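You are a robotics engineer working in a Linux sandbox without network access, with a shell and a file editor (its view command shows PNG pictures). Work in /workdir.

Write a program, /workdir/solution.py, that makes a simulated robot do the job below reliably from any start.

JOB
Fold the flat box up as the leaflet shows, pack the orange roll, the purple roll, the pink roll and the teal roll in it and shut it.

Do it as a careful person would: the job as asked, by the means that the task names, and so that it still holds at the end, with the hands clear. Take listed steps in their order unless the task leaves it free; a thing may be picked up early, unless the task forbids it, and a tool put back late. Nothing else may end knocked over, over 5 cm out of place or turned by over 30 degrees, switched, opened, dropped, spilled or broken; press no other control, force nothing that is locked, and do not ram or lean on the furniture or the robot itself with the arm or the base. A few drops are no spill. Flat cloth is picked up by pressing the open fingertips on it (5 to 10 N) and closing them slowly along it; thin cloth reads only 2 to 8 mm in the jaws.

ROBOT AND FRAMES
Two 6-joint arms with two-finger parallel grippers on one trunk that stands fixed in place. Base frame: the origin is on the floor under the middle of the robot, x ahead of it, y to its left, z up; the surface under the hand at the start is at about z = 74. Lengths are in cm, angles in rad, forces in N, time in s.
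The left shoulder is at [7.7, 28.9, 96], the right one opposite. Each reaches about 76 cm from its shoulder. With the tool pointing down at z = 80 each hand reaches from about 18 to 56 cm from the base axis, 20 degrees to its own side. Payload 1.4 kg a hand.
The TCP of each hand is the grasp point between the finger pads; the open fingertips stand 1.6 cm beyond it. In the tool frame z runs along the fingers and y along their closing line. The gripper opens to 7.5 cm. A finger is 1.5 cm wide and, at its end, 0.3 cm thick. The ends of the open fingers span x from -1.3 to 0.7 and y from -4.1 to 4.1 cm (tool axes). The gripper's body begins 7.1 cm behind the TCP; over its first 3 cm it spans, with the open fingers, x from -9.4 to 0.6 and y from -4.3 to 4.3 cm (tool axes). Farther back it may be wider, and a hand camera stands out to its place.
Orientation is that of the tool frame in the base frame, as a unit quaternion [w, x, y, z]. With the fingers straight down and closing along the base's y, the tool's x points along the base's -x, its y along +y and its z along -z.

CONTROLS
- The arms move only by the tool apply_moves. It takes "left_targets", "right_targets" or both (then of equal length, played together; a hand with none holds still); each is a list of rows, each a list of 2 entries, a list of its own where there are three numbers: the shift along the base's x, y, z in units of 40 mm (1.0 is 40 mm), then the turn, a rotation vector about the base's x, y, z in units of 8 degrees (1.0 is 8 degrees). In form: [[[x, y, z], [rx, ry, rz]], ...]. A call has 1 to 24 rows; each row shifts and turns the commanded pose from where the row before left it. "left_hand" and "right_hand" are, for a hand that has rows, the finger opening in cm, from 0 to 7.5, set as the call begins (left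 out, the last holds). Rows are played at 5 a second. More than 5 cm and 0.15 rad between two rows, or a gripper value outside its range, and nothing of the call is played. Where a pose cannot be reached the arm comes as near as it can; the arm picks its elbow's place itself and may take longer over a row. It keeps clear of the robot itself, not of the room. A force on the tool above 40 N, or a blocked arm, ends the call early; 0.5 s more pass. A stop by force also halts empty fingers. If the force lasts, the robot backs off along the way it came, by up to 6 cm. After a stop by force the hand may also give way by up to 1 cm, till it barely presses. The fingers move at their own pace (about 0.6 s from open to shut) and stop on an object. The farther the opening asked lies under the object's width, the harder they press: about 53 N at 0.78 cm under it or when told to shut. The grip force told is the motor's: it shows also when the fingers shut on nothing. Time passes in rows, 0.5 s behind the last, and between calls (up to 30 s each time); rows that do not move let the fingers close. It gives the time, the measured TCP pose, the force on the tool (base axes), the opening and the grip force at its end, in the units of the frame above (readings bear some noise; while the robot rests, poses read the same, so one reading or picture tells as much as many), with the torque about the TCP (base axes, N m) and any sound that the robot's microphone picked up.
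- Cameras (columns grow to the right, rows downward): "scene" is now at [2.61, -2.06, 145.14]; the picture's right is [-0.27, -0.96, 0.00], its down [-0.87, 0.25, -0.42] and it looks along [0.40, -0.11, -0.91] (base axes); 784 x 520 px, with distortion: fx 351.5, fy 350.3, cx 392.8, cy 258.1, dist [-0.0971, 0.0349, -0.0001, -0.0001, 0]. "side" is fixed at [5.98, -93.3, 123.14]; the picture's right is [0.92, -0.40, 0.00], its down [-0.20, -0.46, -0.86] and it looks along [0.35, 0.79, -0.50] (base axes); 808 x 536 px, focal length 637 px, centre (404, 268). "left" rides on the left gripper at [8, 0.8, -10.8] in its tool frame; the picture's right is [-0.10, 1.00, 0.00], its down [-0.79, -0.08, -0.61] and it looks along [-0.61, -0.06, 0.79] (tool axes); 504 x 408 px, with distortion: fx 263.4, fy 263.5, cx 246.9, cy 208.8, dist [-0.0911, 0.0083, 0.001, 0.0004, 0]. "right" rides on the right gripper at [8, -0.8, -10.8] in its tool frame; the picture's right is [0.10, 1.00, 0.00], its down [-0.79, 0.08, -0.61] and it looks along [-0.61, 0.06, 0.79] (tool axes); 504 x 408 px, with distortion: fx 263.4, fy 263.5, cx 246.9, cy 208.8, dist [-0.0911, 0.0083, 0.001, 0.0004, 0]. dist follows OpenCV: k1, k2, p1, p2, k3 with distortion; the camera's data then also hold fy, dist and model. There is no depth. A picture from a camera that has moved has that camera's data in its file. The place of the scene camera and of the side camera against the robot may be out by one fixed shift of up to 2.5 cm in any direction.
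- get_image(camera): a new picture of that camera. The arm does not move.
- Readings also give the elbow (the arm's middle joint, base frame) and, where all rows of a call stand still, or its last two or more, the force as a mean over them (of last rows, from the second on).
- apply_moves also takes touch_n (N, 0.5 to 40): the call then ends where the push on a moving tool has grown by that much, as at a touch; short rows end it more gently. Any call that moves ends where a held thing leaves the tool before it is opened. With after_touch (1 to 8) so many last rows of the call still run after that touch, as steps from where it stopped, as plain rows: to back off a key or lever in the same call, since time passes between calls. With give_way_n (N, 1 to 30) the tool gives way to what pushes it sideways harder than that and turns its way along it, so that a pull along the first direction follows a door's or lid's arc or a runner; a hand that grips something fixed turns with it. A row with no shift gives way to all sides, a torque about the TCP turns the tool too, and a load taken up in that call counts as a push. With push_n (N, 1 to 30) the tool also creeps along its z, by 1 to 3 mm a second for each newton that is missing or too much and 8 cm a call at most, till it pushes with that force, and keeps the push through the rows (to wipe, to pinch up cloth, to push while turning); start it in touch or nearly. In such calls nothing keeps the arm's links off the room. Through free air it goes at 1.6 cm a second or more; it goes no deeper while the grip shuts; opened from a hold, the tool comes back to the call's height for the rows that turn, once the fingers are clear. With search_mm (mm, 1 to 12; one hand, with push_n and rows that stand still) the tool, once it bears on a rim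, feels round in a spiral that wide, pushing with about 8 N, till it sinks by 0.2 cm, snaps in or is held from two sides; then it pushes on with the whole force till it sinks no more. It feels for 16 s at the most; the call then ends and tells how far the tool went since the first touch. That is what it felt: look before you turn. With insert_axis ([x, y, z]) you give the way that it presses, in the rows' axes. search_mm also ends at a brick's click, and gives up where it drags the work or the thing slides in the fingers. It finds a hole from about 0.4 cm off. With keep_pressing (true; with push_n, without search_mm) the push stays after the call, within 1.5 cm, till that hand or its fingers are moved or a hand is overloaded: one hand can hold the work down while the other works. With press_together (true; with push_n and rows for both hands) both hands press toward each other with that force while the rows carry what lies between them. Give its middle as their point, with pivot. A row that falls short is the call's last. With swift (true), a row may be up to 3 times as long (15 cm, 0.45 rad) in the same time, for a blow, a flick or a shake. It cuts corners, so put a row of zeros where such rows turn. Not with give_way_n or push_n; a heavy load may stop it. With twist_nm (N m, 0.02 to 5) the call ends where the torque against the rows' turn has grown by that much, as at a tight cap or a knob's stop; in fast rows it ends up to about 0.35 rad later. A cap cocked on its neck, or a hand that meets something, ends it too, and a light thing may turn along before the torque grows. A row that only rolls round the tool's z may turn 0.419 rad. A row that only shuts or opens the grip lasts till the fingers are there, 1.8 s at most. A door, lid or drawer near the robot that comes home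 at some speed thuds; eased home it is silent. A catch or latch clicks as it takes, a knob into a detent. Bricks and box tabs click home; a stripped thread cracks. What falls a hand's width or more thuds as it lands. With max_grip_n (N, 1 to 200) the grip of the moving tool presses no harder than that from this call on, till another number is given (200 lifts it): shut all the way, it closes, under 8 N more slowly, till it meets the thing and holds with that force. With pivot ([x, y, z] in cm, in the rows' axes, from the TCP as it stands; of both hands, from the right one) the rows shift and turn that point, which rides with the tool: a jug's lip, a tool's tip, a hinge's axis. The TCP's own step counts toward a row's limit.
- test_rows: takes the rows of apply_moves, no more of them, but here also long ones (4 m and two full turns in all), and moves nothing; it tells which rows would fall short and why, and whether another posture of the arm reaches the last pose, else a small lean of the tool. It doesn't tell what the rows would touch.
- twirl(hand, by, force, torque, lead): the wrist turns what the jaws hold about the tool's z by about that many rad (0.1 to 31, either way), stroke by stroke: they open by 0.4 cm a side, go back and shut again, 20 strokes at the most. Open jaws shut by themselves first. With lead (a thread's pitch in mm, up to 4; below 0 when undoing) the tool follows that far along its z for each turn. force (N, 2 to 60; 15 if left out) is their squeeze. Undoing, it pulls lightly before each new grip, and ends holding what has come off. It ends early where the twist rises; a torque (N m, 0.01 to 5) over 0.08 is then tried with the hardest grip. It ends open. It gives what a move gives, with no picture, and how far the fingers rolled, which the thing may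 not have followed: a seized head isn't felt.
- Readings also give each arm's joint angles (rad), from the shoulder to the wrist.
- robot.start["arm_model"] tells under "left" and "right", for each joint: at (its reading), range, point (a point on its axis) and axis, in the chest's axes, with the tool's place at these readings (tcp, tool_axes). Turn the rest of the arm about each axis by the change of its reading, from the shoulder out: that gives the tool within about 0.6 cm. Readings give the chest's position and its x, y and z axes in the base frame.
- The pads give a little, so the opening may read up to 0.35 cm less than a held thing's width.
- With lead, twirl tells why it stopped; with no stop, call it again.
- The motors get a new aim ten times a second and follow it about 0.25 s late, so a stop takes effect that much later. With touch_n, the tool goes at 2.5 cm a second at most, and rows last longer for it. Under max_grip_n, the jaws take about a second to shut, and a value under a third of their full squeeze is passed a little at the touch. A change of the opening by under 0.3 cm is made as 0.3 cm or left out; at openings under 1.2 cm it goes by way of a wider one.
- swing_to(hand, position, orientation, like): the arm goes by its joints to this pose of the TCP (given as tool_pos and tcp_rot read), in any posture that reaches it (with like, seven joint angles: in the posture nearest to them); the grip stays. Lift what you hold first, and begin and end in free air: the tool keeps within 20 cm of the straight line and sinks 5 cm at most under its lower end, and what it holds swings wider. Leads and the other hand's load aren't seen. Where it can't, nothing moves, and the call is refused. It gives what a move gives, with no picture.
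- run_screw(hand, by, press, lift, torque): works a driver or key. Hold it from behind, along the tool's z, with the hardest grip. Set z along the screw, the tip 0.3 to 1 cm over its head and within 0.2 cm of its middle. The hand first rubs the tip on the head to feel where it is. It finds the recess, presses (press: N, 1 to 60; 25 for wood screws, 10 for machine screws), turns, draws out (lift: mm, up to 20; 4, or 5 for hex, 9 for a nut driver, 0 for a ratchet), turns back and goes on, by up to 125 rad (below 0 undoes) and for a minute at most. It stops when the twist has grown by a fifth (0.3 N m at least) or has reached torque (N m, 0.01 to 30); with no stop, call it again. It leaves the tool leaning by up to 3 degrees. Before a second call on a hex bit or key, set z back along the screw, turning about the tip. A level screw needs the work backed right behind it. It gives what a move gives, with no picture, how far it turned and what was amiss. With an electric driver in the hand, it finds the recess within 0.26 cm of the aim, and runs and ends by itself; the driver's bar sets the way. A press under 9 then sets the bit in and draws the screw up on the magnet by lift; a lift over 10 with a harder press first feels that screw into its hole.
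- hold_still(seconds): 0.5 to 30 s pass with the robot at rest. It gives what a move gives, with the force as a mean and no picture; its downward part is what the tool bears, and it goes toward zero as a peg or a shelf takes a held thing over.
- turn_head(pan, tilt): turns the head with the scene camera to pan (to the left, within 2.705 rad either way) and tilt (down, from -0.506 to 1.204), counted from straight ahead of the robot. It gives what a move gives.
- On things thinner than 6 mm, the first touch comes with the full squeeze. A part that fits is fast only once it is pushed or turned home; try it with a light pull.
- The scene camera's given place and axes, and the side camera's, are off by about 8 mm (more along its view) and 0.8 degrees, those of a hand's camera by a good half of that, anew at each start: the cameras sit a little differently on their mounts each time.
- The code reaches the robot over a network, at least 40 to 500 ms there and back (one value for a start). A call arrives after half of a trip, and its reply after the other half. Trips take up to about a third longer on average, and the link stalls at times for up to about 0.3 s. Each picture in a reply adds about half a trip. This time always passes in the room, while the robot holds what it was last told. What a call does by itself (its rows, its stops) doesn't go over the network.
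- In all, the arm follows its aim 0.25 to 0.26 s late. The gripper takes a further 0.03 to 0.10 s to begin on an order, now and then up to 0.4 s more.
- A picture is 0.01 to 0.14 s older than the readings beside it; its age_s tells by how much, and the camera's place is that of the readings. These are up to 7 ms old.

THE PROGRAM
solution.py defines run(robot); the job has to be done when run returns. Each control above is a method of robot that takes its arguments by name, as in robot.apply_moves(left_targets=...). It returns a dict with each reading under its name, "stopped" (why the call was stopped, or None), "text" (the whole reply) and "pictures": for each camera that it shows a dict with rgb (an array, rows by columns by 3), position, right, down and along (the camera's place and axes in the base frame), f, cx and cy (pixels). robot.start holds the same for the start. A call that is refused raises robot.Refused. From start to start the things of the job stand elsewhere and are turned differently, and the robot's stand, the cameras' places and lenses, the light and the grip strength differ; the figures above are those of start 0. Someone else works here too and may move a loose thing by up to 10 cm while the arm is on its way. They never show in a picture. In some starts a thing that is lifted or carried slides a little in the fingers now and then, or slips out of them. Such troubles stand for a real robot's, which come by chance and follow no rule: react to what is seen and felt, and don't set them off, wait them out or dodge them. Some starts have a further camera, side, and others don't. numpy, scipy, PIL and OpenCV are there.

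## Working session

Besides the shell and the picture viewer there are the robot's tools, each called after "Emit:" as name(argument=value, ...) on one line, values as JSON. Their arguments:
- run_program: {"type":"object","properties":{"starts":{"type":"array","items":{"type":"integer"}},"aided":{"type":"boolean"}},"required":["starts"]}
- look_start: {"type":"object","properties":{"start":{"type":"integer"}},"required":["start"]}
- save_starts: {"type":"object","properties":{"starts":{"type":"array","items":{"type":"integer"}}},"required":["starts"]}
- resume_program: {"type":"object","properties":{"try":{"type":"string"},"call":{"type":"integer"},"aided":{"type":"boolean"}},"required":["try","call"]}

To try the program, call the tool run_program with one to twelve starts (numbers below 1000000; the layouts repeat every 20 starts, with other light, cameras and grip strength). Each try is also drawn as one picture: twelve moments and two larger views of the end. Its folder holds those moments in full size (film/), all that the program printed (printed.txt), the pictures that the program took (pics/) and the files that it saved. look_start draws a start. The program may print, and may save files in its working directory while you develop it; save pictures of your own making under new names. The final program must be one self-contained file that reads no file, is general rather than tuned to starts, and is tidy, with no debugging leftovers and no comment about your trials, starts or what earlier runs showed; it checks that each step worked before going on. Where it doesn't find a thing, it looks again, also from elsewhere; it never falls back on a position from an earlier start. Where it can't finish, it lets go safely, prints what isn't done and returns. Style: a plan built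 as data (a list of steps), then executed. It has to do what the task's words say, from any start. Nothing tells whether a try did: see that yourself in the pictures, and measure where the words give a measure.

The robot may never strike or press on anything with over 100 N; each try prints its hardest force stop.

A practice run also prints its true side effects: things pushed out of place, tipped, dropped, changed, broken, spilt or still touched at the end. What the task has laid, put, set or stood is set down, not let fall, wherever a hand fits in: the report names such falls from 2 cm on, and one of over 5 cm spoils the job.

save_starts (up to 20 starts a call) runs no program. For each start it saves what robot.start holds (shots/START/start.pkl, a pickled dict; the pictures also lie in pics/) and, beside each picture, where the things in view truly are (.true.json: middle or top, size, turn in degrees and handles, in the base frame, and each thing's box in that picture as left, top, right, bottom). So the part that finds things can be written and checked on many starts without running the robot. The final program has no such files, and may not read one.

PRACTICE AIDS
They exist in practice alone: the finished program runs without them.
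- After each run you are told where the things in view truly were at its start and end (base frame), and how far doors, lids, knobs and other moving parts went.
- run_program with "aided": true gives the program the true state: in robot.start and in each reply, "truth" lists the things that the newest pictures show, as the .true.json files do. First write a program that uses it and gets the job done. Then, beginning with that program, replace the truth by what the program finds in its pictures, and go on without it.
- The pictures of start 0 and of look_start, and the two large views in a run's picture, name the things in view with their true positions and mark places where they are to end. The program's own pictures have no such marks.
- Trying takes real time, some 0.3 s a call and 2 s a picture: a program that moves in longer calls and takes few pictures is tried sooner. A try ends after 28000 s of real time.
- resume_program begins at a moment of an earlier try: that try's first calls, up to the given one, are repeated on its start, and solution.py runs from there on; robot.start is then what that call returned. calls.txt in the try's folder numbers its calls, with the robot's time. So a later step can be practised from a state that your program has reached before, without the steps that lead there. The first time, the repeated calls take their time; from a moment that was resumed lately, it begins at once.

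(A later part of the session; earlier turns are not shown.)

```bash
cd /workdir; cat src/c_robot.py src/d_fold.py
```

```text
# ---------------------------------------------------------------- moving the arms

STIFFNESS = vec(8000, 8000, 8000, 1000, 1000, 1000)        # of the motors, N cm / rad
FLEX = vec(2, 2, 3, 10, 10, 10) * 1e-5                     # of what the motors do not read, rad / N cm
STICTION = vec(.005, -.003, .016, .0115, .014, .012)       # how far friction lets a joint trail, rad
STICTION_BY_REACH = vec(0, .00065, 0, 0, 0, 0)             # more of it for each cm that the wrist is out
MOST_GIVE, MOST_LEAD = .42, 9.3                             # an arm that trails by much more counts as blocked, rad and cm
SAG = vec(0, .0025, .005, 0, 0, 0)
PLATFORM = vec(-40, -42, 79), vec(16.6, 42, 86)             # corners of the plate that carries the arms
LEFTMOST = 48                                              # the arms keep to the right of this
TRAY_REACH, TRAY_TOP = 6.4, TABLE + 1.2                    # how far the tray may reach round each roll on it
SURE_TABLE = 25                                            # the table's edge may be hidden; it is nearer than this
PARKED = {"left": vec(.2, -.3, .4, .9, 0, 0), "right": vec(-1, -.3, .4, .9, 0, 0)}
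ERRORS = {"left": slice(3, 9), "right": slice(9, 15), "scene": slice(15, 21)}


class Stopped(Failed):
    """The robot ended a move early."""


def wrench(force, lever=(0, 0, 0)):
    """A force that acts at lever from the TCP."""
    return np.r_[force, np.cross(lever, force)]


def block_distance(points, low, high):
    return np.linalg.norm(np.maximum(np.maximum(low - points, points - high), 0), axis=-1)


def cylinder_distance(points, middle, radius, top):
    out = np.linalg.norm(points[..., :2] - middle, axis=-1) - radius
    return np.hypot(np.maximum(out, 0), np.maximum(points[..., 2] - top, 0))


def leaflet_distance(points, foot, facing):
    offsets = points - foot
    beyond = [offsets @ (cos(30) * facing + sin(30) * UP), np.abs(offsets @ np.cross(UP, facing)) - 23, offsets[..., 2] - 32]
    return np.linalg.norm(np.maximum(beyond, 0), axis=0)


class Arm(Linkage):
    """One arm. Its true joints are the read ones plus an offset that the hand camera measures."""

    def __init__(self, name, start):
        points = np.array(start["arm_model"][name]["point"]) @ np.array(start["chest axes"]) + start["chest position"]
        super().__init__(vec(*points[0, :2], points[1, 2]))
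        self.name = name
        self.offset = np.zeros(6)
        self.mounts = []
        self.unsure = False
        self.read(start)
        self.accept()
        (p, R), view = self.reading, View(start["pictures"][name])
        self.camera = R.T @ (view.eye - p), R.T @ view.R
        self.first_view = view

    def read(self, reply):
        w, *xyz = reply[self.name + "_tcp_rot"]
        self.reading = vec(*reply[self.name + "_tool_pos"]), Rotation.from_quat([*xyz, w]).as_matrix()
        self.felt = vec(*reply[self.name + "_force"], *np.multiply(reply[self.name + "_torque"], 100))
        self.opening = reply[self.name + "_opening"]
        self.squeeze = reply[self.name + "_finger_force"]

    def accept(self):
        """Take the measured pose as the commanded one, as the robot does after a stop."""
        self.told = self.reading
        self.aim = self.joints(*self.reading)
        self.slack, self.trim, self.load = np.zeros((3, 6))

    @property
    def q(self):
        q = self.joints(*self.reading) + self.offset
        torque = self.jacobian(q).T @ self.felt
        friction = 1.15 * self.stiction(q) * STIFFNESS
        return q + FLEX * (torque - np.clip(torque, -friction, friction))

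    @property
    def now(self):
        return self.pose(self.q)

    @property
    def goal(self):
        return self.aim + self.offset

    def tip_error(self):
        """How far the fingertips are from where they were sent."""
        (p, R), (goal, axes) = self.now, self.pose(self.goal)
        return p - goal + TIP * (R - axes)[:, 2]

    def pinches(self):
        return .08 < self.opening < .9

    def stiction(self, q):
        return STICTION + STICTION_BY_REACH * max(np.linalg.norm((self.frames(q)[0][4] - self.base)[:2]), 8)

    def margin(self, q, spare=STRETCHED):
        """How far joints are from their limits; negative where they cannot be reached."""
        q = q - self.offset
        return np.minimum(q - LOWEST - spare, HIGHEST - q).min(-1)

    def raised(self, q, by):
        """Joints that have the hand higher up, its fingers swung outward where the reach asks for it."""
        p, R = self.pose(q)
        options = [self.joints(p + UP * by, turn(np.cross(p - self.base, UP) / 45, lean) @ R) for lean in (0, 6, 15, 30, 50)]
        return next((o for o in options if self.margin(o) > .02), q)

    def give(self, q, load):
        """How far the joints yield to a load that the hand exerts."""
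        places, axes, p, _ = self.frames(q)
        return (np.cross(axes, p[..., None, :] - places) @ load[:3] + axes @ load[3:]) * (1 / STIFFNESS + FLEX)

    def command(self, q, load):
        """The pose to command so that the arm, for all its friction, gets to joints q and exerts load there."""
        aim = q - self.offset
        self.slack = np.clip(self.slack + 400 * (aim - self.aim), -1, 1)
        self.aim, self.load = aim, load
        lead = self.give(q, load) + self.slack * self.stiction(q)
        lead /= max(1, np.abs(lead).max() / MOST_GIVE, np.linalg.norm(self.jacobian(q)[:3] @ lead) / MOST_LEAD)
        ahead = aim + lead - SAG + self.trim
        self.told = self.pose(np.clip(ahead, LOWEST + .004, HIGHEST - .004))
        return self.told


class Robot:
    """The two arms, and what is known of the things round them."""

    def __init__(self, api):
        self.api = api
        self.arms = {name: Arm(name, api.start) for name in HANDS}
        self.box = None
        self.leaflet = None
        self.bracing = None
        self.carrying = None
        self.rolls = {}
        self.tray = []
        self.packed = set()
        self.clicks = 0
        self.scene_error = np.zeros(6)
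        self.doubt = np.diag(np.r_[np.zeros(15), 1.5, 1.5, 1.5, .012, .012, .012] ** 2)
        for name, arm in self.arms.items():
            J = arm.jacobian(arm.q)[:3]
            self.doubt[ERRORS[name], ERRORS[name]] = np.linalg.inv(np.diag(np.radians([1.5, 3, 3, 4, 2.5, 2.5]) ** -2) + J.T @ J)

    def take(self, reply):
        for arm in self.arms.values():
            arm.read(reply)
        self.clicks += str(reply.get("heard")).count("click")
        return reply

    def play(self, paths, grips=None, loads=None, squeeze=None, wait=0, again=2):
        """Play joint paths, one row a point. A hand's load grows to the given one over the first rows."""
        count = max(map(len, paths.values())) + wait
        poses = {}
        for name, path in paths.items():
            arm = self.arms[name]
            if arm.margin(np.array(path), 0).min() < -.05:
                raise Failed(f"the {name} arm cannot reach there")
        for name, path in paths.items():
            arm = self.arms[name]
            before, after = arm.load, (loads or {}).get(name, np.zeros(6))
            shares = np.minimum(1, np.arange(1, count + 1) / min(4, count))[:, None]
            ramp = after if np.ndim(after) == 2 else before + (after - before) * shares
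            poses[name] = [arm.told] + [arm.command(path[min(i, len(path) - 1)], ramp[min(i, len(ramp) - 1)])
                                        for i in range(count)]
        rows = {name: [] for name in paths}
        for i in range(count):
            steps = {name: (p[i + 1][0] - p[i][0], rotation_vector(p[i + 1][1] @ p[i][1].T)) for name, p in poses.items()}
            parts = 1 + int(max(max(np.linalg.norm(a) / 4.5, np.linalg.norm(b) / .14) for a, b in steps.values()))
            for name, (a, b) in steps.items():
                rows[name] += [[list(a / 4 / parts), list(np.degrees(b) / 8 / parts)]] * parts
        options = {name + "_hand": float(np.clip(width, 0, 7.5)) for name, width in (grips or {}).items()}
        if squeeze:
            options["max_grip_n"] = squeeze
        beyond = max(np.linalg.norm(arm.told[0] - arm.pose(arm.aim)[0]) for arm in map(self.arms.get, paths))
        size = 24 if beyond < 7.5 else 2
        for i in range(0, max(map(len, rows.values())), size):
            reply = self.take(self.api.apply_moves(**{n + "_targets": r[i:i + size] for n, r in rows.items()}, **options))
            options = {}
            trouble = reply["stopped"] or next((f"{k}: {v}" for k, v in reply.items() if "out of reach" in k), None)
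            if trouble:
                break
        else:
            return reply
        jolt = "force on the tool" in trouble and all(np.linalg.norm(self.arms[name].felt[:3]) < 12 for name in paths)
        self.recover(trouble, bool(reply["stopped"]), paths)
        if not again or not (jolt or "left the tool" in trouble):
            raise Stopped(trouble)
        rest = {name: path[np.abs(np.array(path) - self.arms[name].q).sum(1).argmin():] for name, path in paths.items()}
        return self.play(rest, grips, loads, squeeze, wait, again - 1)

    def recover(self, trouble, both, paths):
        """Take up the commands again after a stop, and with them the press of a hand that held the box."""
        holder = self.bracing if both and self.bracing and self.bracing.name not in paths else None
        hold = holder and (holder.goal, holder.load)
        for name, arm in self.arms.items():
            if both or name in paths or name in trouble:
                arm.accept()
                arm.unsure |= "reach" in trouble
        for share in (.5, 1) if holder else ():
            self.play({holder.name: [hold[0]]}, loads={holder.name: share * hold[1]}, wait=2)

    def move(self, arm, *poses, step=1.5, swing=5, grip=None, load=None, **options):
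        """Move one hand through poses on straight lines, by step cm or swing degrees a row at most."""
        path, last = [], arm.pose(arm.goal)
        for pose in poses or [last]:
            angle = np.degrees(np.linalg.norm(rotation_vector(pose[1] @ last[1].T)))
            count = max(1, int(np.ceil(max(np.linalg.norm(pose[0] - last[0]) / step, angle / swing))))
            path += [arm.joints(*between(last, pose, (i + 1) / count)) for i in range(count)]
            last = pose
        return self.play({arm.name: path}, None if grip is None else {arm.name: grip},
                         None if load is None else {arm.name: load}, **options)

    def settle(self, arm, within=.12, tries=4, most=.03):
        """Trim the command until the hand is where it was sent."""
        for _ in range(tries):
            error = arm.goal - arm.q
            effects = arm.jacobian(arm.q, arm.now[0] + TIP * arm.now[1][:, 2]) * error * vec(1, 1, 1, 8, 8, 8)[:, None]
            if np.linalg.norm(effects.sum(1)) < within:
                return
            wrong = np.linalg.norm(effects, axis=0) > within / 2
            arm.trim = np.clip(arm.trim + error * (wrong & (arm.slack * np.sign(error) > .9)), -most, most)
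            arm.slack = np.where(wrong, np.sign(error), arm.slack)
            self.move(arm, load=arm.load, wait=1)

    def land(self, arm, pose, gap=.6):
        """Lower the hand in short steps until it touches; how much higher than pose it does."""
        self.move(arm, lifted(pose, gap), step=.5, wait=1)
        for height in np.arange(gap, -2.5, -.3):
            p, R = arm.now
            above = (p - pose[0] + TIP * (R - pose[1])[:, 2])[2]
            if arm.felt[2] > 5.5 or above > height + .85:
                return above
            self.move(arm, lifted(pose, height - .3), wait=1)
        raise Failed("the fingers found nothing to stand on")

    def rise(self, arm, by=5):
        self.play({arm.name: [arm.raised(arm.goal, height) for height in np.linspace(0, by, int(by) + 1)[1:]]})

    def other(self, arm):
        return self.arms["left" if arm.name == "right" else "right"]

    def clearance(self, arm, q, opening, box=None, touching=(), other=True, press=0, graze=1):
        """How far the arm stays from everything at joints q. The fingers may be on the panels named in touching."""
        centres, radii = arm.balls(q, opening)
        soft = centres[..., 2:] - TABLE
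        if box or self.box:
            soft = np.concatenate([soft, (box or self.box).distances(centres)], -1)
        if touching:
            soft[..., :2 * len(FINGER_BALLS), :] += np.where(np.isin(["base"] + NAMES, ["base", *touching]), np.inf, graze)
        soft = soft.min(-1)
        as_told = arm.balls(q - arm.offset + arm.give(q, wrench(-1.2 * press * UP)), opening)[0]
        gaps = [soft, block_distance(centres, *PLATFORM) - .5, block_distance(as_told, *PLATFORM) - .5]
        own = np.linalg.norm(centres[..., None, :] - centres[..., None, UPPER_BALLS, :], axis=-1).min(-1) - 6.5
        own[..., UPPER_BALLS.start:UPPER_BALLS.stop + 7] = np.inf
        gaps += [own, LEFTMOST - centres[..., 1]]
        if self.leaflet:
            gaps.append(leaflet_distance(centres, *self.leaflet))
        if "rolls" not in touching:
            gaps += [cylinder_distance(centres, place, TRAY_REACH - .8, TRAY_TOP) for place in self.tray]
        for place in self.rolls.values():
            gaps.append(cylinder_distance(centres, place, ROLL_RADIUS + .8 * ("rolls" not in touching), ROLL_FLOOR + ROLL_HEIGHT))
            gaps[-1][..., :2 * len(FINGER_BALLS)] += np.inf if "rolls" in touching else 0
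        if other is not False:
            partner = self.other(arm)
            joints, width = (partner.goal[None], partner.opening) if other is True else (other, WIDE)
            places, sizes = partner.balls(joints, width)
            places, sizes = places.reshape(-1, 3), np.tile(sizes, len(places))
            squares = (centres ** 2).sum(-1)[..., None] + (places ** 2).sum(-1) - 2 * centres @ places.T
            gaps.append((np.sqrt(np.maximum(squares, 0)) - sizes).min(-1) - 2.7)
        return (np.min(gaps, 0) - radii).min(-1)

    def travel(self, arm, pose, grip=None):
        """Go to a pose through free air, round whatever is in the way."""
        start, end = arm.goal, arm.joints(*pose)
        if arm.margin(end, 0) < -.03:
            raise Failed(f"the {arm.name} arm cannot reach there")
        width = max(arm.opening, grip or 0)

        def line(*stops):
            return np.concatenate([np.linspace(a, b, 2 + int(np.abs((b - a) * vec(55, 45, 40, 30, 28, 22)).max() / 2.5))[1:]
                                   for a, b in zip(stops, stops[1:])])

        raised = arm.raised
        ends = self.clearance(arm, np.array([start, end]), width)
        routes = [()] + [(raised(start, a), raised(end, b)) for a, b in ((4, 4), (9, 9), (3, 14), (14, 3), (18, 18))]
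        random = np.random.default_rng(0)
        for _ in range(150):
            via = np.clip(raised((start + end) / 2, 8) + random.normal(0, .4, 6), LOWEST + .1, HIGHEST - .1)
            routes.append((raised(start, random.uniform(0, 14)), via, raised(end, random.uniform(0, 14))))
        best = -np.inf, None
        for route in routes:
            path = line(start, *route, end)
            steps = np.arange(1, len(path) + 1)
            wanted = np.minimum(2.5, np.minimum(ends[0] - .2 + .2 * steps, ends[1] - .4 + .2 * steps[::-1]))
            spare = (self.clearance(arm, path, width) - wanted).min()
            best = max(best, (spare, path), key=lambda pair: pair[0])
            if spare >= 0:
                break
        if best[0] < -1.5:
            raise Failed(f"no free way for the {arm.name} hand")
        arm.trim = np.zeros(6)
        self.play({arm.name: best[1]}, None if grip is None else {arm.name: grip}, wait=2)
        if arm.unsure:
            *xyz, w = Rotation.from_matrix(arm.told[1]).as_quat()
            self.take(self.api.swing_to(hand=arm.name, position=list(arm.told[0]), orientation=[w, *xyz]))
            arm.unsure = False

    def park(self, arm):
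        self.travel(arm, arm.pose(PARKED[arm.name]), WIDE)

    def make_way(self, arm, poses):
        """Park the other hand if it is near any of these poses."""
        partner = self.other(arm)
        q = arm.joints(np.array([p for p, _ in poses]), np.array([R for _, R in poses]))
        centres = [each.balls(joints, WIDE)[0].reshape(-1, 3) for each, joints in ((arm, q), (partner, partner.goal))]
        if np.linalg.norm(centres[0][:, None] - centres[1], axis=-1).min() < 18:
            self.park(partner)

    # ------------------------------------------------------------ looking

    def view(self, camera):
        """A new picture. A hand camera's pose is corrected by all that is known of its arm."""
        view = View(self.api.get_image(camera=camera)["pictures"][camera])
        if camera in self.arms:
            arm = self.arms[camera]
            place, axes = arm.camera
            arm.reading = placed(view.eye, view.R @ axes.T, place)
            if len(arm.mounts) < 5 and (arm.opening > 5 or not arm.mounts):
                arm.mounts.append(mount_shift(view, arm.reading, arm.opening))
            p, R = arm.now
            view.eye, view.R = p + R @ (place + np.median(arm.mounts, 0)), R @ axes
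        else:
            view.shift(self.scene_error)
        balls = [[part[:-4 if name == camera else None] for part in arm.balls(arm.q, arm.opening)]
                 for name, arm in self.arms.items()]
        view.balls = np.vstack([b[0] for b in balls]), np.concatenate([b[1] for b in balls]) + .1
        return view

    def look(self, camera, ranges=None, slid=.6, guesses=None, view=None):
        """Measure the box with a camera, and with it that camera's own errors. Returns the view, placed against the box.

        ranges gives for each crease in doubt the span that its angle may lie in, slid is how far the box may have moved,
        and guesses are boxes to choose from.
        """
        view, ranges, arm = view or self.view(camera), ranges or {}, self.arms.get(camera)
        tries = []
        for box in guesses or [self.box]:
            link = np.zeros((6, 21))
            link[:, :3] = -np.array([[*X, 0, 0, 0], [*Y, 0, 0, 0], np.radians([*np.cross(UP, view.eye - box.origin), *UP])]).T
            link[:, ERRORS[camera]] = arm.jacobian(arm.q, view.eye) if arm else np.eye(6)
            loose = {name: 3.0 for name in NAMES[1:] if arm and box.angles[name] and name not in ranges}
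            for far in (slid, 2.5 + slid):
                doubt = self.doubt + np.diag(np.r_[far, far, 3 * far, np.zeros(18)] ** 2)
                prior = link @ doubt @ link.T + np.diag(vec(.15, .15, .15, .007, .007, .007) ** 2)
                fit = best_fit(view, box, prior, loose, ranges)
                tries.append((fit.score - 8 * (far > slid), box, link, fit, doubt, prior))
                if fit.agree > .8 * fit.count:
                    break
        _, box, link, fit, doubt, prior = max(tries, key=lambda each: each[0])
        looked(self, camera, fit, tries)
        if not fit.good:
            raise Failed("the box is not seen where it should be")
        gain = doubt @ link.T @ np.linalg.inv(prior)
        change = gain @ fit.change
        self.doubt = doubt - gain @ (prior - fit.spread) @ gain.T
        for name, each in self.arms.items():
            each.offset = each.offset + change[ERRORS[name]]
        self.scene_error = self.scene_error + change[ERRORS["scene"]]
        self.box = Box(box.place + change[:3], {**box.angles, **{name: fit.box.angles[name] for name in ranges}})
        fit.view.eye, fit.view.R = carried((fit.view.eye, fit.view.R), box, self.box, "base")
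        return fit.view


# ---------------------------------------------------------------- placing a hand

def tool(line, roll=0, lean=0, flip=1):
    """Fingers down and closing along the level way line. roll lifts the finger on that side,
    lean swings the fingers to the left of line, and flip = -1 puts the camera on the other side."""
    y = line * flip
    return turn(np.cross(line, UP), roll) @ turn(line, lean) @ np.c_[np.cross(UP, y), y, -UP]


def placed(point, R, tip=(0, 0, TIP)):
    """The pose that brings a point of the tool to a point in the room."""
    return point - R @ np.asarray(tip, float), R


def lifted(pose, by):
    return pose[0] + UP * by, pose[1]


def carried(pose, before, after, name):
    """Where a pose gets to that rides on a panel."""
    k = NAMES.index(name)
    Q = after.turns[k] @ before.turns[k].T
    return after.shifts[k] + (pose[0] - before.shifts[k]) @ Q.T, Q @ pose[1]


def joints_of(arm, poses):
    return arm.joints(np.array([p for p, _ in poses]), np.array([R for _, R in poses]))


def merit(robot, arm, poses, opening=WIDE, **options):
    """How well the arm takes all these poses: negative if one is out of reach or not clear."""
    q = joints_of(arm, poses)
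    margin = arm.margin(q).min()
    if margin < 0 or np.abs(np.diff(q[:, 5])).max(initial=0) > 2.5:
        return margin - 9
    return min(margin * 10 - .4, robot.clearance(arm, q, opening, **{"touching": NAMES, **options}).min())


def best_of(options, rate):
    """The highest rating, and the option that has it. Plans are rated so that 1 is good and 0 is impossible."""
    return max(((rate(option), option) for option in options), key=lambda pair: pair[0], default=(0, None))
```

```bash
cd /workdir; cat src/j_plan.py src/i_slide.py; cat l.sh c.sh cc.sh
```

```text
# ---------------------------------------------------------------- the steps

HEAD_POSES = (-.15, 1.08), (-.45, 1.0), (.15, 1.0), (-.15, .85)
# Views of the blank for each hand: a place in box axes, and the hand's heading, roll and lean.
VIEWS = {"right": (((2, 0, 16), 0, 0, 0), ((0, -4, 8), 90, 15, 0), ((-2, -8, 8), -60, -20, 0), ((0, -18, 9), 0, 15, -20)),
         "left": (((0, 6, 14), -50, 0, -15), ((0, 8, 9), 0, -20, 0), ((0, 8, 9), -110, 15, -20))}
EARS = "far front ear", "near front ear", "far back ear", "near back ear"
SPRUNG = {"front wall": 52, "wall top": 54, "inner wall": 63, "far side": 85, "near side": 85}
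RAISED = {"back wall": 22, "lid": 1, "flap": 50}
LID_SHAPES = RAISED, {"back wall": 50, "lid": 28, "flap": 50}, {"back wall": 54, "lid": 58, "flap": 50}, {"back wall": 89, "lid": 92, "flap": 86}
UNTOUCHED = (38.5, -17, -7)     # where the search for a good place begins


def clear_hands(robot):
    """Put back a roll that is held, let go of the box and park both hands."""
    arm, grasp = robot.carrying or (None, None)
    if arm and holds_roll(arm):
        robot.travel(arm, lifted(grasp, OVER_WALLS))
        set_down(robot, arm, grasp)
    robot.carrying = None
    for arm in sorted(robot.arms.values(), key=lambda arm: arm is robot.bracing):
        if arm is robot.bracing:
            let_go(robot)
        elif robot.box and robot.clearance(arm, arm.goal, arm.opening, other=False) < 1.5:
            robot.move(arm, grip=WIDE if arm.opening > 4 else 3.5, squeeze=200, wait=4)
            p, R = arm.pose(arm.goal)
            if arm.margin(arm.joints(p - 4 * R[:, 2], R), 0) > 0:
                robot.move(arm, (p - 4 * R[:, 2], R), step=1)
            robot.rise(arm)
    for name in ("right", "left"):
        robot.park(robot.arms[name])


def see_box(robot, view):
    """Find the box in a scene picture, wherever it has got to; the view, placed against it."""
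    known = robot.box
    shapes = [known.folded(shape) for shape in LID_SHAPES] if known and known.angles["back wall"] > 10 else [known]
    guesses = [box for box in [find_box(view, shape) for shape in shapes] + shapes if box]
    if not guesses:
        raise Failed("the box cannot be seen")
    return robot.look("scene", slid=1.5, guesses=guesses, view=view)


def find_things(robot):
    """With the hands clear, find the box, the leaflet and the rolls; the head turns further if one is not seen."""
    clear_hands(robot)
    robot.rolls = {colour: place for colour, place in robot.rolls.items() if colour in robot.packed}
    for pan, tilt in HEAD_POSES:
        robot.take(robot.api.turn_head(pan=pan, tilt=tilt))
        try:
            view = see_box(robot, robot.view("scene"))
        except Failed as trouble:
            missing = str(trouble)
            continue
        see_packed(robot, view)
        robot.leaflet = robot.leaflet or find_leaflet(view)
        missing = [f"the {colour} roll" for colour in SPOTS if colour not in robot.rolls] + ["the leaflet"] * (not robot.leaflet)
        if not missing:
            return
        missing = " and ".join(missing) + " cannot be seen"
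    raise Failed(missing)


def survey(robot):
    robot.leaflet = None
    find_things(robot)
    robot.tray = list(robot.rolls.values())


def calibrate(robot, name):
    """Look at the blank in several postures, which tells how far the arm's readings are off."""
    arm, lens = robot.arms[name], copy.copy(robot.arms[name].first_view)

    def serves(pose):
        lens.eye, lens.R = pose[0] + pose[1] @ arm.camera[0], pose[1] @ arm.camera[1]
        return merit(robot, arm, [pose]) > 1 and len(card_edges(lens, robot.box)[0]) > 120

    robot.park(robot.other(arm))
    for spot, angle, roll, lean in VIEWS[name]:
        poses = (placed(robot.box.at(spot + vec(x, y, 0)), tool(turn(UP, angle + swung) @ Y, roll, lean + more))
                 for x in (0, -4, 4) for y in (0, 5, 10) for swung in (0, -25, 25) for more in (0, -15, -30, -45, 15))
        for pose in itertools.islice(filter(serves, poses), 1):
            robot.travel(arm, pose, WIDE)
            robot.look(name, slid=0)
    note("cal", name, np.degrees(arm.offset).round(1))


def panel_needs(robot, name):
    stages = (0, plan_thumb), (18, plan_curl), (75, plan_thumb)
    return [({name: angle}, planner, [name]) for angle, planner in stages if angle > robot.box.angles[name] - 30]


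def lift_off(robot, chain):
    """Fold a chain of panels until its edge stays high enough to be pinched."""
    for _ in range(14):
        before = sum(robot.box.angles[name] for name in chain)
        if before >= 14:
            return
        arm = fold(robot, chain)
        check(robot, "fold")
        known = robot.box
        if sum(known.angles[name] for name in chain) < before + 1:
            robot.look(arm.name, {chain[0]: (0, 100)})
            check(robot, "stuck")
            if robot.box.angles[chain[0]] < 28:
                robot.box = robot.box.folded(known.angles)
    raise Failed(f"the {chain[-1]} does not come off the table")


def stand_up(robot, name, wanted, least, wished):
    """Fold a panel until it stays upright by itself."""
    make_room(robot, panel_needs(robot, name), wished)
    pushes = 0
    for _ in range(6):
        if robot.box.angles[name] >= wanted or (pushes >= 2 and robot.box.angles[name] >= least):
            return
        lift_off(robot, [name])
        steep = robot.box.angles[name] >= 52
        arm = flatten(robot, [name], 166 + 4 * min(pushes, 2)) if steep else curl(robot, [name])
        pushes += steep
        check(robot, "pass")
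        robot.look(arm.name, {name: (50 if steep else 20, 104)})
        check(robot, "seen")
    raise Failed(f"the {name} does not stay up")


def turn_ear(robot, name, least):
    make_room(robot, [({}, plan_ear, ear) for ear in EARS if robot.box.angles[ear] < 40], UNTOUCHED, .7)
    for _ in range(2):
        fold_ear(robot, name)
        if robot.box.angles[name] >= least:
            return
    raise Failed(f"the {name} does not stay in")


def front_needs(robot):
    return [({"wall top": 9, "inner wall": 8}, plan_raise)] * (robot.box.angles["front wall"] < 15) + [({"front wall": 25, "wall top": 45}, plan_roll)]


def lift_front(robot):
    let_go(robot)
    if robot.box.angles["front wall"] < 15:
        if robot.box.angles["wall top"] + robot.box.angles["inner wall"] < 14:
            make_room(robot, [({}, plan_thumb, FRONT[1:])], (38.5, -15, -10))
        lift_off(robot, FRONT[1:])
        make_room(robot, front_needs(robot), (37, -14, -15), .7)
        raise_front(robot)


def lock_front(robot):
    """Roll the inner wall in and press it home; a click tells that the tabs are in."""
    for _ in range(4):
        if robot.box.angles["front wall"] < 80:
            make_room(robot, [({}, plan_roll)], (37, -14, -15), .5)
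            arm = roll_front(robot)
            robot.look(arm.name, slid=1, guesses=[robot.box, robot.box.folded(SPRUNG)])
            check(robot, "rolled")
        if robot.box.angles["front wall"] > 80:
            arm = press_home(robot)
            robot.look(arm.name, guesses=[robot.box, robot.box.folded(SPRUNG)])
            check(robot, "pressed")
            if robot.clicks >= 2 and robot.box.angles["front wall"] > 80:
                return
    if robot.box.angles["front wall"] < 80:
        raise Failed("the tabs do not go into their slots")


def last_needs(robot, angles):
    return [(angles, plan_lid)] + [(angles, plan_carry, colour) for colour in SPOTS if colour not in robot.packed]


def lift_back(robot):
    if robot.box.angles["back wall"] < 10:
        flap = [({}, plan_thumb, ["flap"])] * (robot.box.angles["flap"] < 14)
        make_room(robot, flap + [({"flap": max(17, robot.box.angles["flap"])}, plan_back)] + last_needs(robot, RAISED), (37, -12, 0))
        lift_off(robot, ["flap"])
        arm = raise_back(robot)
        check(robot, "back")
        robot.look(arm.name, {"back wall": (0, 45), "flap": (20, 80)})
    if robot.box.angles["back wall"] < 10:
        raise Failed("the back wall does not stay up")


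def pack(robot, *colours):
    for colour in colours:
        for _ in range(3):
            if colour not in robot.packed and colour in robot.rolls:
                carry(robot, colour)
        if np.abs(robot.box.local(robot.rolls.get(colour, (0, 99)))).max() > 5.6:
            raise Failed(f"the {colour} roll is not seen in the box")
        robot.packed.add(colour)


def is_shut(box):
    return box.angles["back wall"] + box.angles["lid"] > 165


def close(robot):
    """Shut the lid, and see with the hands clear that it stays shut."""
    if not is_shut(robot.box):
        make_room(robot, [({}, plan_lid)], (35, -12, 0), .6)
        shut_lid(robot)
        find_things(robot)
    if not is_shut(robot.box):
        raise Failed("the lid springs open")


PLAN = [
    ("find the blank, the rolls and the leaflet", survey),
    ("measure the right arm", calibrate, "right"),
    ("measure the left arm", calibrate, "left"),
    ("measure again where the things are", survey),
    ("fold the far side up", stand_up, "far side", 83, 74, UNTOUCHED),
    ("fold the near side up", stand_up, "near side", 83, 74, UNTOUCHED),
    ("fold the far back ear in", turn_ear, "far back ear", 78),
    ("fold the far front ear in", turn_ear, "far front ear", 62),
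    ("fold the near front ear in", turn_ear, "near front ear", 62),
    ("fold the near back ear in", turn_ear, "near back ear", 78),
    ("fold the front wall up", lift_front),
    ("roll the inner wall in and lock its tabs", lock_front),
    ("fold the far wing in", stand_up, "far wing", 87, 80, (39, -12, 0)),
    ("fold the near wing in", stand_up, "near wing", 87, 80, (39, -12, 0)),
    ("fold the flap in and the back wall up", lift_back),
    *((f"pack the {colour} roll", pack, colour) for colour in ("orange", "purple", "pink", "teal")),
    ("see that all rolls lie at their places", pack, *SPOTS),
    ("shut the lid", close),
]


def attempt(robot, text, action, *arguments):
    """Do a step; after a mishap, clear the hands, look round and try again. Tells whether it worked."""
    for again in range(5):
        try:
            if again and action is not survey:
                find_things(robot)
            action(robot, *arguments)
            return True
        except (Failed, robot.api.Refused) as trouble:
            print(f"Trying to {text}: {trouble}")
            note("FAILED", trouble)
            check(robot, "failed")
    return False


# ---------------------------------------------------------------- sliding the box to where the arms can work on it

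PLACES = np.array([(x, y, angle) for x in np.arange(30, 44, 1.5) for y in range(-32, -5, 2) for angle in range(-45, 21, 5)])
PRESSED = {"left": (("inner wall", 15), ("front wall", 10.6), ("base", 4), ("base", 0)),
           "right": (("flap", -30.3), ("lid", -26), ("lid", -19))}


def table_room(robot, box):
    """How far the card stays from the tray and the leaflet."""
    owners = EDGE_OWNERS[::6]
    points = np.einsum("nij,nj->ni", box.turns[owners], EDGE_POINTS[::6]) + box.shifts[owners]
    low = points[points[:, 2] < TRAY_TOP + 2]
    rolls = [place for place in robot.rolls.values() if np.abs(robot.box.local(place)).max() > 8]
    gaps = [np.linalg.norm(low[:, :2] - place, axis=1).min() - TRAY_REACH for place in robot.tray + rolls]
    return min(gaps + [leaflet_distance(points, *robot.leaflet).min() - 2])


def stages_to(box, place, count):
    return [Box(box.place + (place - box.place) * share, box.angles) for share in np.linspace(0, 1, count + 1)]


def apart(a, b):
    """How far apart two places are, with 3 degrees for a cm."""
    return np.linalg.norm((np.asarray(a) - b) * [1, 1, 1 / 3], axis=-1)


def lies_flat(box, name, y):
    return box.on(name, (0, y, 0))[2] < TABLE + HALF + .2


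def sliding_holds(robot, place, both):
    """Where the hands press the card to slide it; None if they cannot."""
    box, later, holds, partner = robot.box, stages_to(robot.box, place, 2)[1:], {}, False
    alone = [[(x, 8.3, WALL_TOP) if robot.packed else (x, y) for x in (0, -3, 3)] for y in (0, -4)]
    for name in ("right", "left"):
        arm = robot.arms[name]
        rows = [[(x, y) for x in (0, -4, 4)] for panel, y in PRESSED[name] if lies_flat(box, panel, y)] if both else alone
        poses = (brace_pose(robot, arm, row, partner, 6, later) for row in rows)
        pose = next((pose for pose in poses if pose is not None), None)
        if pose is not None:
            holds[name] = pose
            partner = joints_of(arm, [carried(pose, box, each, "base") for each in later[:1]])
        if len(holds) == 1 + both:
            return holds
    return None


def slide(robot, place):
    """Press the card with the fingertips and slide it: with both hands where it has to turn."""
    let_go(robot)
    holds = abs(place[2] - robot.box.place[2]) > 4 and sliding_holds(robot, place, True)
    if not holds:
        place = vec(*place[:2], robot.box.place[2])
        holds = sliding_holds(robot, place, False)
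    if not holds:
        raise Failed("no way to slide the box")
    note("slide", robot.box.place.round(1), place, {n: ((p + TIP * R[:, 2] - robot.box.origin) @ robot.box.R).round(0) for n, (p, R) in holds.items()})
    arms, before = [robot.arms[name] for name in holds], robot.box
    robot.make_way(arms[0], [lifted(carried(holds[arms[0].name], before, box, "base"), 3) for box in stages_to(before, place, 2)])
    for arm in arms:
        robot.travel(arm, lifted(holds[arm.name], 5), 0)
    robot.look(arms[0].name)
    boxes = stages_to(robot.box, place, 1 + int(apart(place, before.place) / .45))
    paths, loads = {}, {}
    for arm in arms:
        pose = carried(holds[arm.name], before, robot.box, "base")
        pose = lifted(pose, robot.land(arm, pose, 1))
        poses = [carried(pose, robot.box, box, "base") for box in boxes]
        paths[arm.name] = joints_of(arm, poses)
        loads[arm.name] = wrench(2 * unit(poses[-1][0] - pose[0]) - 6 * UP, TIP * pose[1][:, 2])
        robot.move(arm, pose, load=wrench(-6 * UP, TIP * pose[1][:, 2]), wait=2)
    robot.play(paths, loads=loads, wait=3)
    robot.box = boxes[-1]
    robot.play({arm.name: [arm.goal] for arm in arms}, wait=3)
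    for arm in arms:
        robot.rise(arm, 8)
    robot.look(arms[0].name, slid=2)


def suitability(robot, place, needs, floor=0):
    """The lowest rating among plans with the box at a place. Each need gives the creases' angles, a planner and its arguments."""
    trial, lowest = copy.copy(robot), 1
    trial.bracing = None
    for angles, planner, *arguments in needs:
        trial.box = Box(place, {**robot.box.angles, **angles})
        lowest = min(lowest, planner(trial, *arguments)[0])
        if lowest <= floor:
            break
    return lowest


def best_place(robot, needs, wished, floor):
    """The free place that suits these needs best, if one is better than floor. The search spreads from a wished place."""
    box, places = robot.box, PLACES.copy()
    if not lies_flat(box, "lid", -26):
        places[:, 2] = box.place[2]
    tried, best, cramped = np.array([box.place]), (floor, None), min(table_room(robot, box), 0) - .3
    for place in places[np.argsort(apart(places, wished) + .3 * apart(places, box.place))]:
        spacing = 1.4 + len(tried) / 25
        if apart(tried, place).min() < spacing or table_room(robot, Box(place, box.angles)) < 0:
            continue
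        if min(table_room(robot, each) for each in stages_to(box, place, 5)[1:-1]) < cramped:
            continue
        tried = np.vstack([tried, place])
        best = max(best, (suitability(robot, place, needs, best[0]), place), key=lambda pair: pair[0])
        if best[0] >= 1.1 - len(tried) / 100 - .1 or len(tried) > 70:
            break
    return best


def make_room(robot, needs, wished=None, enough=.85):
    """Slide the box to where the coming moves go well, unless they do where it is."""
    rating = suitability(robot, robot.box.place, needs)
    if rating >= enough:
        return
    best, place = best_place(robot, needs, robot.box.place if wished is None else wished, max(rating, 0) * 1.2)
    note("room", [need[1].__name__ for need in needs], round(rating, 2), round(best, 2), place)
    for _ in range(3 if place is not None else 0):
        slide(robot, place)
        if apart(robot.box.place, place) < 1.2 or suitability(robot, robot.box.place, needs) >= .8 * best:
            break


def planned(robot, planner, *arguments):
    """The plan for a move; where there is hardly one, the box is slid first."""
    rating, plan = planner(robot, *arguments)
    if rating < .15:
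        make_room(robot, [({}, planner, *arguments)])
        rating, plan = planner(robot, *arguments)
    if rating <= 0:
        raise Failed("the arms cannot reach the box as they need to")
    return plan
#!/bin/bash
# print the newest run's call log: l.sh [from call] [to call] [run]
d=$(ls -d runs/${3:-*}* | tail -1); awk -v a=${1:-0} -v b=${2:-99999} '$1=="#"{if(n>=a-1&&n<=b)print;next}{n=$1} n>=a&&n<=b' $d/log.txt | cut -c1-${W:-190}
#!/bin/bash
# compact log with the trace comment at the end of each line
./l.sh $1 $2 $3 | awk '/^#/{m=$0; gsub(/ +/," ",m); next}{print $0, m; m=""}' | sed -E 's/:[0-9]+ / /' | cut -c1-${W:-170}
#!/bin/bash
W=${W:-165} ./c.sh $1 $2 $3 | grep -vE "^[0-9]+ (land|settle|travel|recover|brace|rise|let_go)" | sed -E 's/ d[0-9./]+//'
```

```bash
cd /workdir; ./l.sh 27 90 099_start9 | sed -E 's/ T[-0-9,]+//g' | cut -c1-175
```

```text
# look scene 397/399 0.0,-0.1,0.1 0.2,0.0,-0.1 [260, 260]
# 27 done 20s B44,-13,10 d-0.6,1.2,0.6
# == 4 fold the far side up call 27
# thumb ['far side'] right 1.5 0 1 38.0 rest 0 inset 2.7 depth 0.0
28 travel:873 R24 e-0.6,-6.4,3.9 r1,-3,4 F-7,-1,-1 o7.5g0 d8/0.12/0.21 | 
29 travel:873 R5 e-0.4,0.4,0.0 r0,1,1 F-7,-1,0 o7.5g0 | 
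# look right 172/185 0.2,0.1,0.0 -0.1,-0.1,0.1 [108]
31 plant_thumb:1138 R7 e-0.1,0.4,0.0 r0,0,0 F1,0,1 o7.5g0 | 
32 settle:794 R2 e-0.1,0.1,0.0 r0,0,0 F-4,0,0 o7.5g0 | 
33 land:798 R3 e-0.2,0.0,-0.1 r0,0,0 F1,0,2 o7.5g0 | 
34 land:804 R2 e-0.1,0.0,0.1 r0,0,0 F1,0,4 o7.5g0 | 
35 land:804 R2 e-0.2,0.0,0.4 r0,0,0 F0,0,5 o7.5g0 | 
36 land:804 R2 e-0.2,0.0,0.7 r0,0,0 F0,0,5 o7.5g0 | 
37 land:804 R2 e-0.1,0.0,1.1 r0,0,0 F-1,0,7 o7.5g0 | 
38 plant_thumb:1142 R4 e0.4,0.0,0.0 r0,-1,0 F4,0,0 o6.4g0 | 
39 plant_thumb:1144 R4 e0.3,0.0,0.0 r0,-1,0 F-1,2,9 o6.4g0 | 
40 plant_thumb:1144 R2 e0.9,0.0,0.5 r0,-3,0 F2,2,16 o6.3g0 d8/0.15/0.12 | 
41 plant_thumb:1144 R2 e0.9,0.0,0.6 r0,-3,0 F-1,0,21 o6.3g0 d8/0.15/0.12 | 
42 fold:1162 R2 e1.6,-0.1,0.3 r0,-4,0 F0,0,17 o4.3g0 d9/0.23/0.12 | 
43 fold:1162 R2 e2.3,-0.1,0.4 r0,-6,0 F2,0,18 o2.4g3 d9/0.24/0.13 |  B43.6,-13.4,10.0
# total 0 roll -3 opening 6.60 wider -3.96 inset 2.67
44 fold:1172 R2 e1.2,0.1,0.1 r0,-3,0 F3,1,18 o0.0g40 d8/0.22/0.10 |  B43.7,-13.4,9.0
# total 10 roll 4 opening 5.77 wider -5.52 inset 1.87
45 lift_thumb:1151 R4 e1.8,-0.4,0.0 r-1,-4,-2 F5,1,9 o7.4g0 d6/0.19/0.09 |  B41.9,-13.8,8.0
46 lift_thumb:1152 R4 e0.6,-0.4,-0.4 r-1,-2,-1 F4,0,0 o7.4g0 |  B41.5,-13.9,9.0
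47 rise:808 R5 e0.2,-0.4,-0.2 r-1,-1,-1 F0,1,-1 o7.4g0 | 
# 47 fold B41,-14,9 d-2.8,0.7,-0.3
# look right 135/177 2.0,0.4,0.0 0.0,0.0,0.8 [76, 80]
# 48 stuck fs0/8 B41,-14,9 d-0.7,1.0,0.5
# thumb ['far side'] right 0 0 1 38.0 rest 0 inset 2.7 depth 0.0
49 travel:873 R9 e-0.3,-0.2,0.0 r0,1,0 F-6,-2,0 o7.4g0 | 
# look right 164/181 0.5,0.2,0.0 -0.2,0.0,-0.1 [100]
51 plant_thumb:1138 R7 e-0.1,-0.1,-0.1 r0,0,0 F0,0,1 o7.4g0 | 
52 land:798 R3 e0.1,0.0,0.0 r0,0,0 F0,-1,3 o7.4g0 | 
53 land:804 R2 e-0.1,0.1,0.0 r0,0,0 F0,-1,2 o7.4g0 | 
54 land:804 R2 e-0.1,0.1,0.1 r0,0,0 F0,0,4 o7.4g0 | 
55 land:804 R2 e-0.1,0.0,0.4 r0,0,0 F-1,-2,5 o7.4g0 | 
56 land:804 R2 e0.0,0.0,0.8 r0,-1,0 F1,-1,6 o7.4g0 | 
57 plant_thumb:1142 R4 e0.4,0.1,0.0 r0,-1,0 F3,1,0 o6.3g0 |  B41.2,-14.0,9.0
58 plant_thumb:1144 R4 e0.5,0.0,0.0 r0,-1,0 F1,-1,7 o6.3g0 | 
59 plant_thumb:1144 R4 e0.9,0.1,0.5 r0,-3,0 F-2,1,21 o6.2g0 d7/0.14/0.11 | 
60 fold:1162 R2 e1.0,0.1,0.4 r0,-3,0 F1,0,20 o5.8g21 d8/0.20/0.12 | 
61 fold:1162 R2 e1.0,0.1,0.4 r0,-3,0 F2,-1,21 o5.8g20 d8/0.20/0.12 | 
# total 0 roll -3 opening 6.60 wider -0.60 inset 2.67
62 fold:1172 R2 e0.6,0.1,0.3 r1,-2,0 F4,0,20 o5.7g18 d8/0.22/0.12 | fs10
# total 10 roll 4 opening 5.97 wider -0.01 inset 2.07
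63 fold:1172 R2 e-0.2,-0.1,-0.1 r0,0,0 F1,0,15 o3.5g0 d8/0.22/0.09 | fs4
# total 20 roll 10 opening 5.88 wider -2.16 inset 2.06
64 lift_thumb:1151 R3 e1.1,0.0,0.3 r0,-3,0 F5,1,12 o7.4g0 | 
65 lift_thumb:1152 R4 e0.6,-0.1,-0.1 r0,-2,0 F3,0,0 o7.4g0 | 
66 rise:808 R5 e0.2,-0.1,-0.1 r0,-1,0 F-1,-1,-2 o7.4g0 |  B40.9,-14.2,9.0
# 66 fold fs4/0 B41,-14,9 d-0.7,1.0,0.4
# look right 162/192 0.1,0.1,0.0 -0.3,0.2,-0.2 [106]
# 67 stuck fs4/15 B41,-14,9 d-0.7,1.1,0.2
# thumb ['far side'] right 0 0 1 38.0 rest 0 inset 2.7 depth 0.0
68 travel:873 R11 e-0.3,0.1,0.1 r0,0,0 F-6,0,0 o7.4g0 | 
# look right 178/202 0.2,0.4,0.0 -0.1,-0.1,0.3 [109]
70 plant_thumb:1138 R7 e0.0,0.2,0.0 r0,0,0 F1,0,2 o7.4g0 | 
71 land:798 R3 e0.0,0.2,0.1 r0,0,0 F1,-1,1 o7.4g0 | 
72 land:804 R2 e0.1,0.2,0.1 r0,0,0 F0,1,2 o7.4g0 | 
73 land:804 R2 e0.0,0.2,0.2 r0,0,0 F0,0,4 o7.4g0 | 
74 land:804 R2 e0.0,0.2,0.5 r0,0,0 F0,0,4 o7.4g0 | 
75 land:804 R2 e-0.1,0.2,0.7 r1,0,0 F-2,0,4 o7.4g0 | 
76 land:804 R2 e0.0,0.2,1.0 r1,0,0 F-1,0,6 o7.4g0 | 
77 plant_thumb:1142 R4 e0.5,0.1,0.0 r1,-1,0 F5,1,-1 o6.3g0 | 
78 plant_thumb:1144 R4 e0.5,0.1,0.0 r1,-1,0 F1,1,7 o6.3g0 | 
79 plant_thumb:1144 R4 e0.8,0.1,0.3 r1,-2,0 F-2,0,18 o6.3g0 d7/0.14/0.11 | 
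80 fold:1162 R2 e1.1,0.2,0.5 r1,-3,0 F3,1,20 o5.5g19 d8/0.21/0.12 | 
81 fold:1162 R2 e1.0,0.1,0.4 r1,-3,0 F3,0,19 o5.5g20 d8/0.20/0.12 | 
# total 0 roll -3 opening 6.60 wider -0.82 inset 2.67
82 fold:1172 R2 e0.9,0.3,0.3 r1,-3,0 F5,0,20 o5.0g13 d8/0.23/0.12 | fs11
# total 10 roll 4 opening 5.77 wider -0.47 inset 1.87
83 fold:1172 R2 e1.3,0.2,0.3 r1,-3,0 F5,0,16 o4.2g9 d9/0.26/0.11 | fs16 B40.4,-14.4,9.0
# total 20 roll 11 opening 5.23 wider -0.82 inset 1.40
84 lift_thumb:1151 R3 e1.0,-0.2,-0.2 r0,-2,-1 F-1,0,12 o7.3g0 d7/0.21/0.09 | fs3 B40.0,-14.5,9.0
85 lift_thumb:1152 R4 e0.8,-0.2,-0.2 r0,-1,-1 F-1,0,4 o7.4g0 | 
86 rise:808 R5 e0.2,-0.2,-0.2 r0,-1,-1 F1,0,-2 o7.4g0 |  B39.7,-14.6,9.0
# 86 fold fs3/0 B40,-15,9 d-1.6,1.1,0.5
# look right 131/168 1.0,0.0,0.0 0.0,-0.1,-0.6 [89, 82]
# 87 stuck fs3/13 B40,-15,9 d-0.8,1.1,-0.2
# thumb ['far side'] right 0 0 1 38.0 rest 0 inset 2.7 depth 0.0
88 travel:873 R10 e-0.4,0.0,0.1 r0,1,0 F-6,-1,0 o7.4g0 | 
# look right 182/205 0.4,0.5,0.0 -0.1,-0.1,0.1 [110]
90 plant_thumb:1138 R7 e0.0,0.3,-0.1 r0,0,0 F0,1,0 o7.4g0 | 
```

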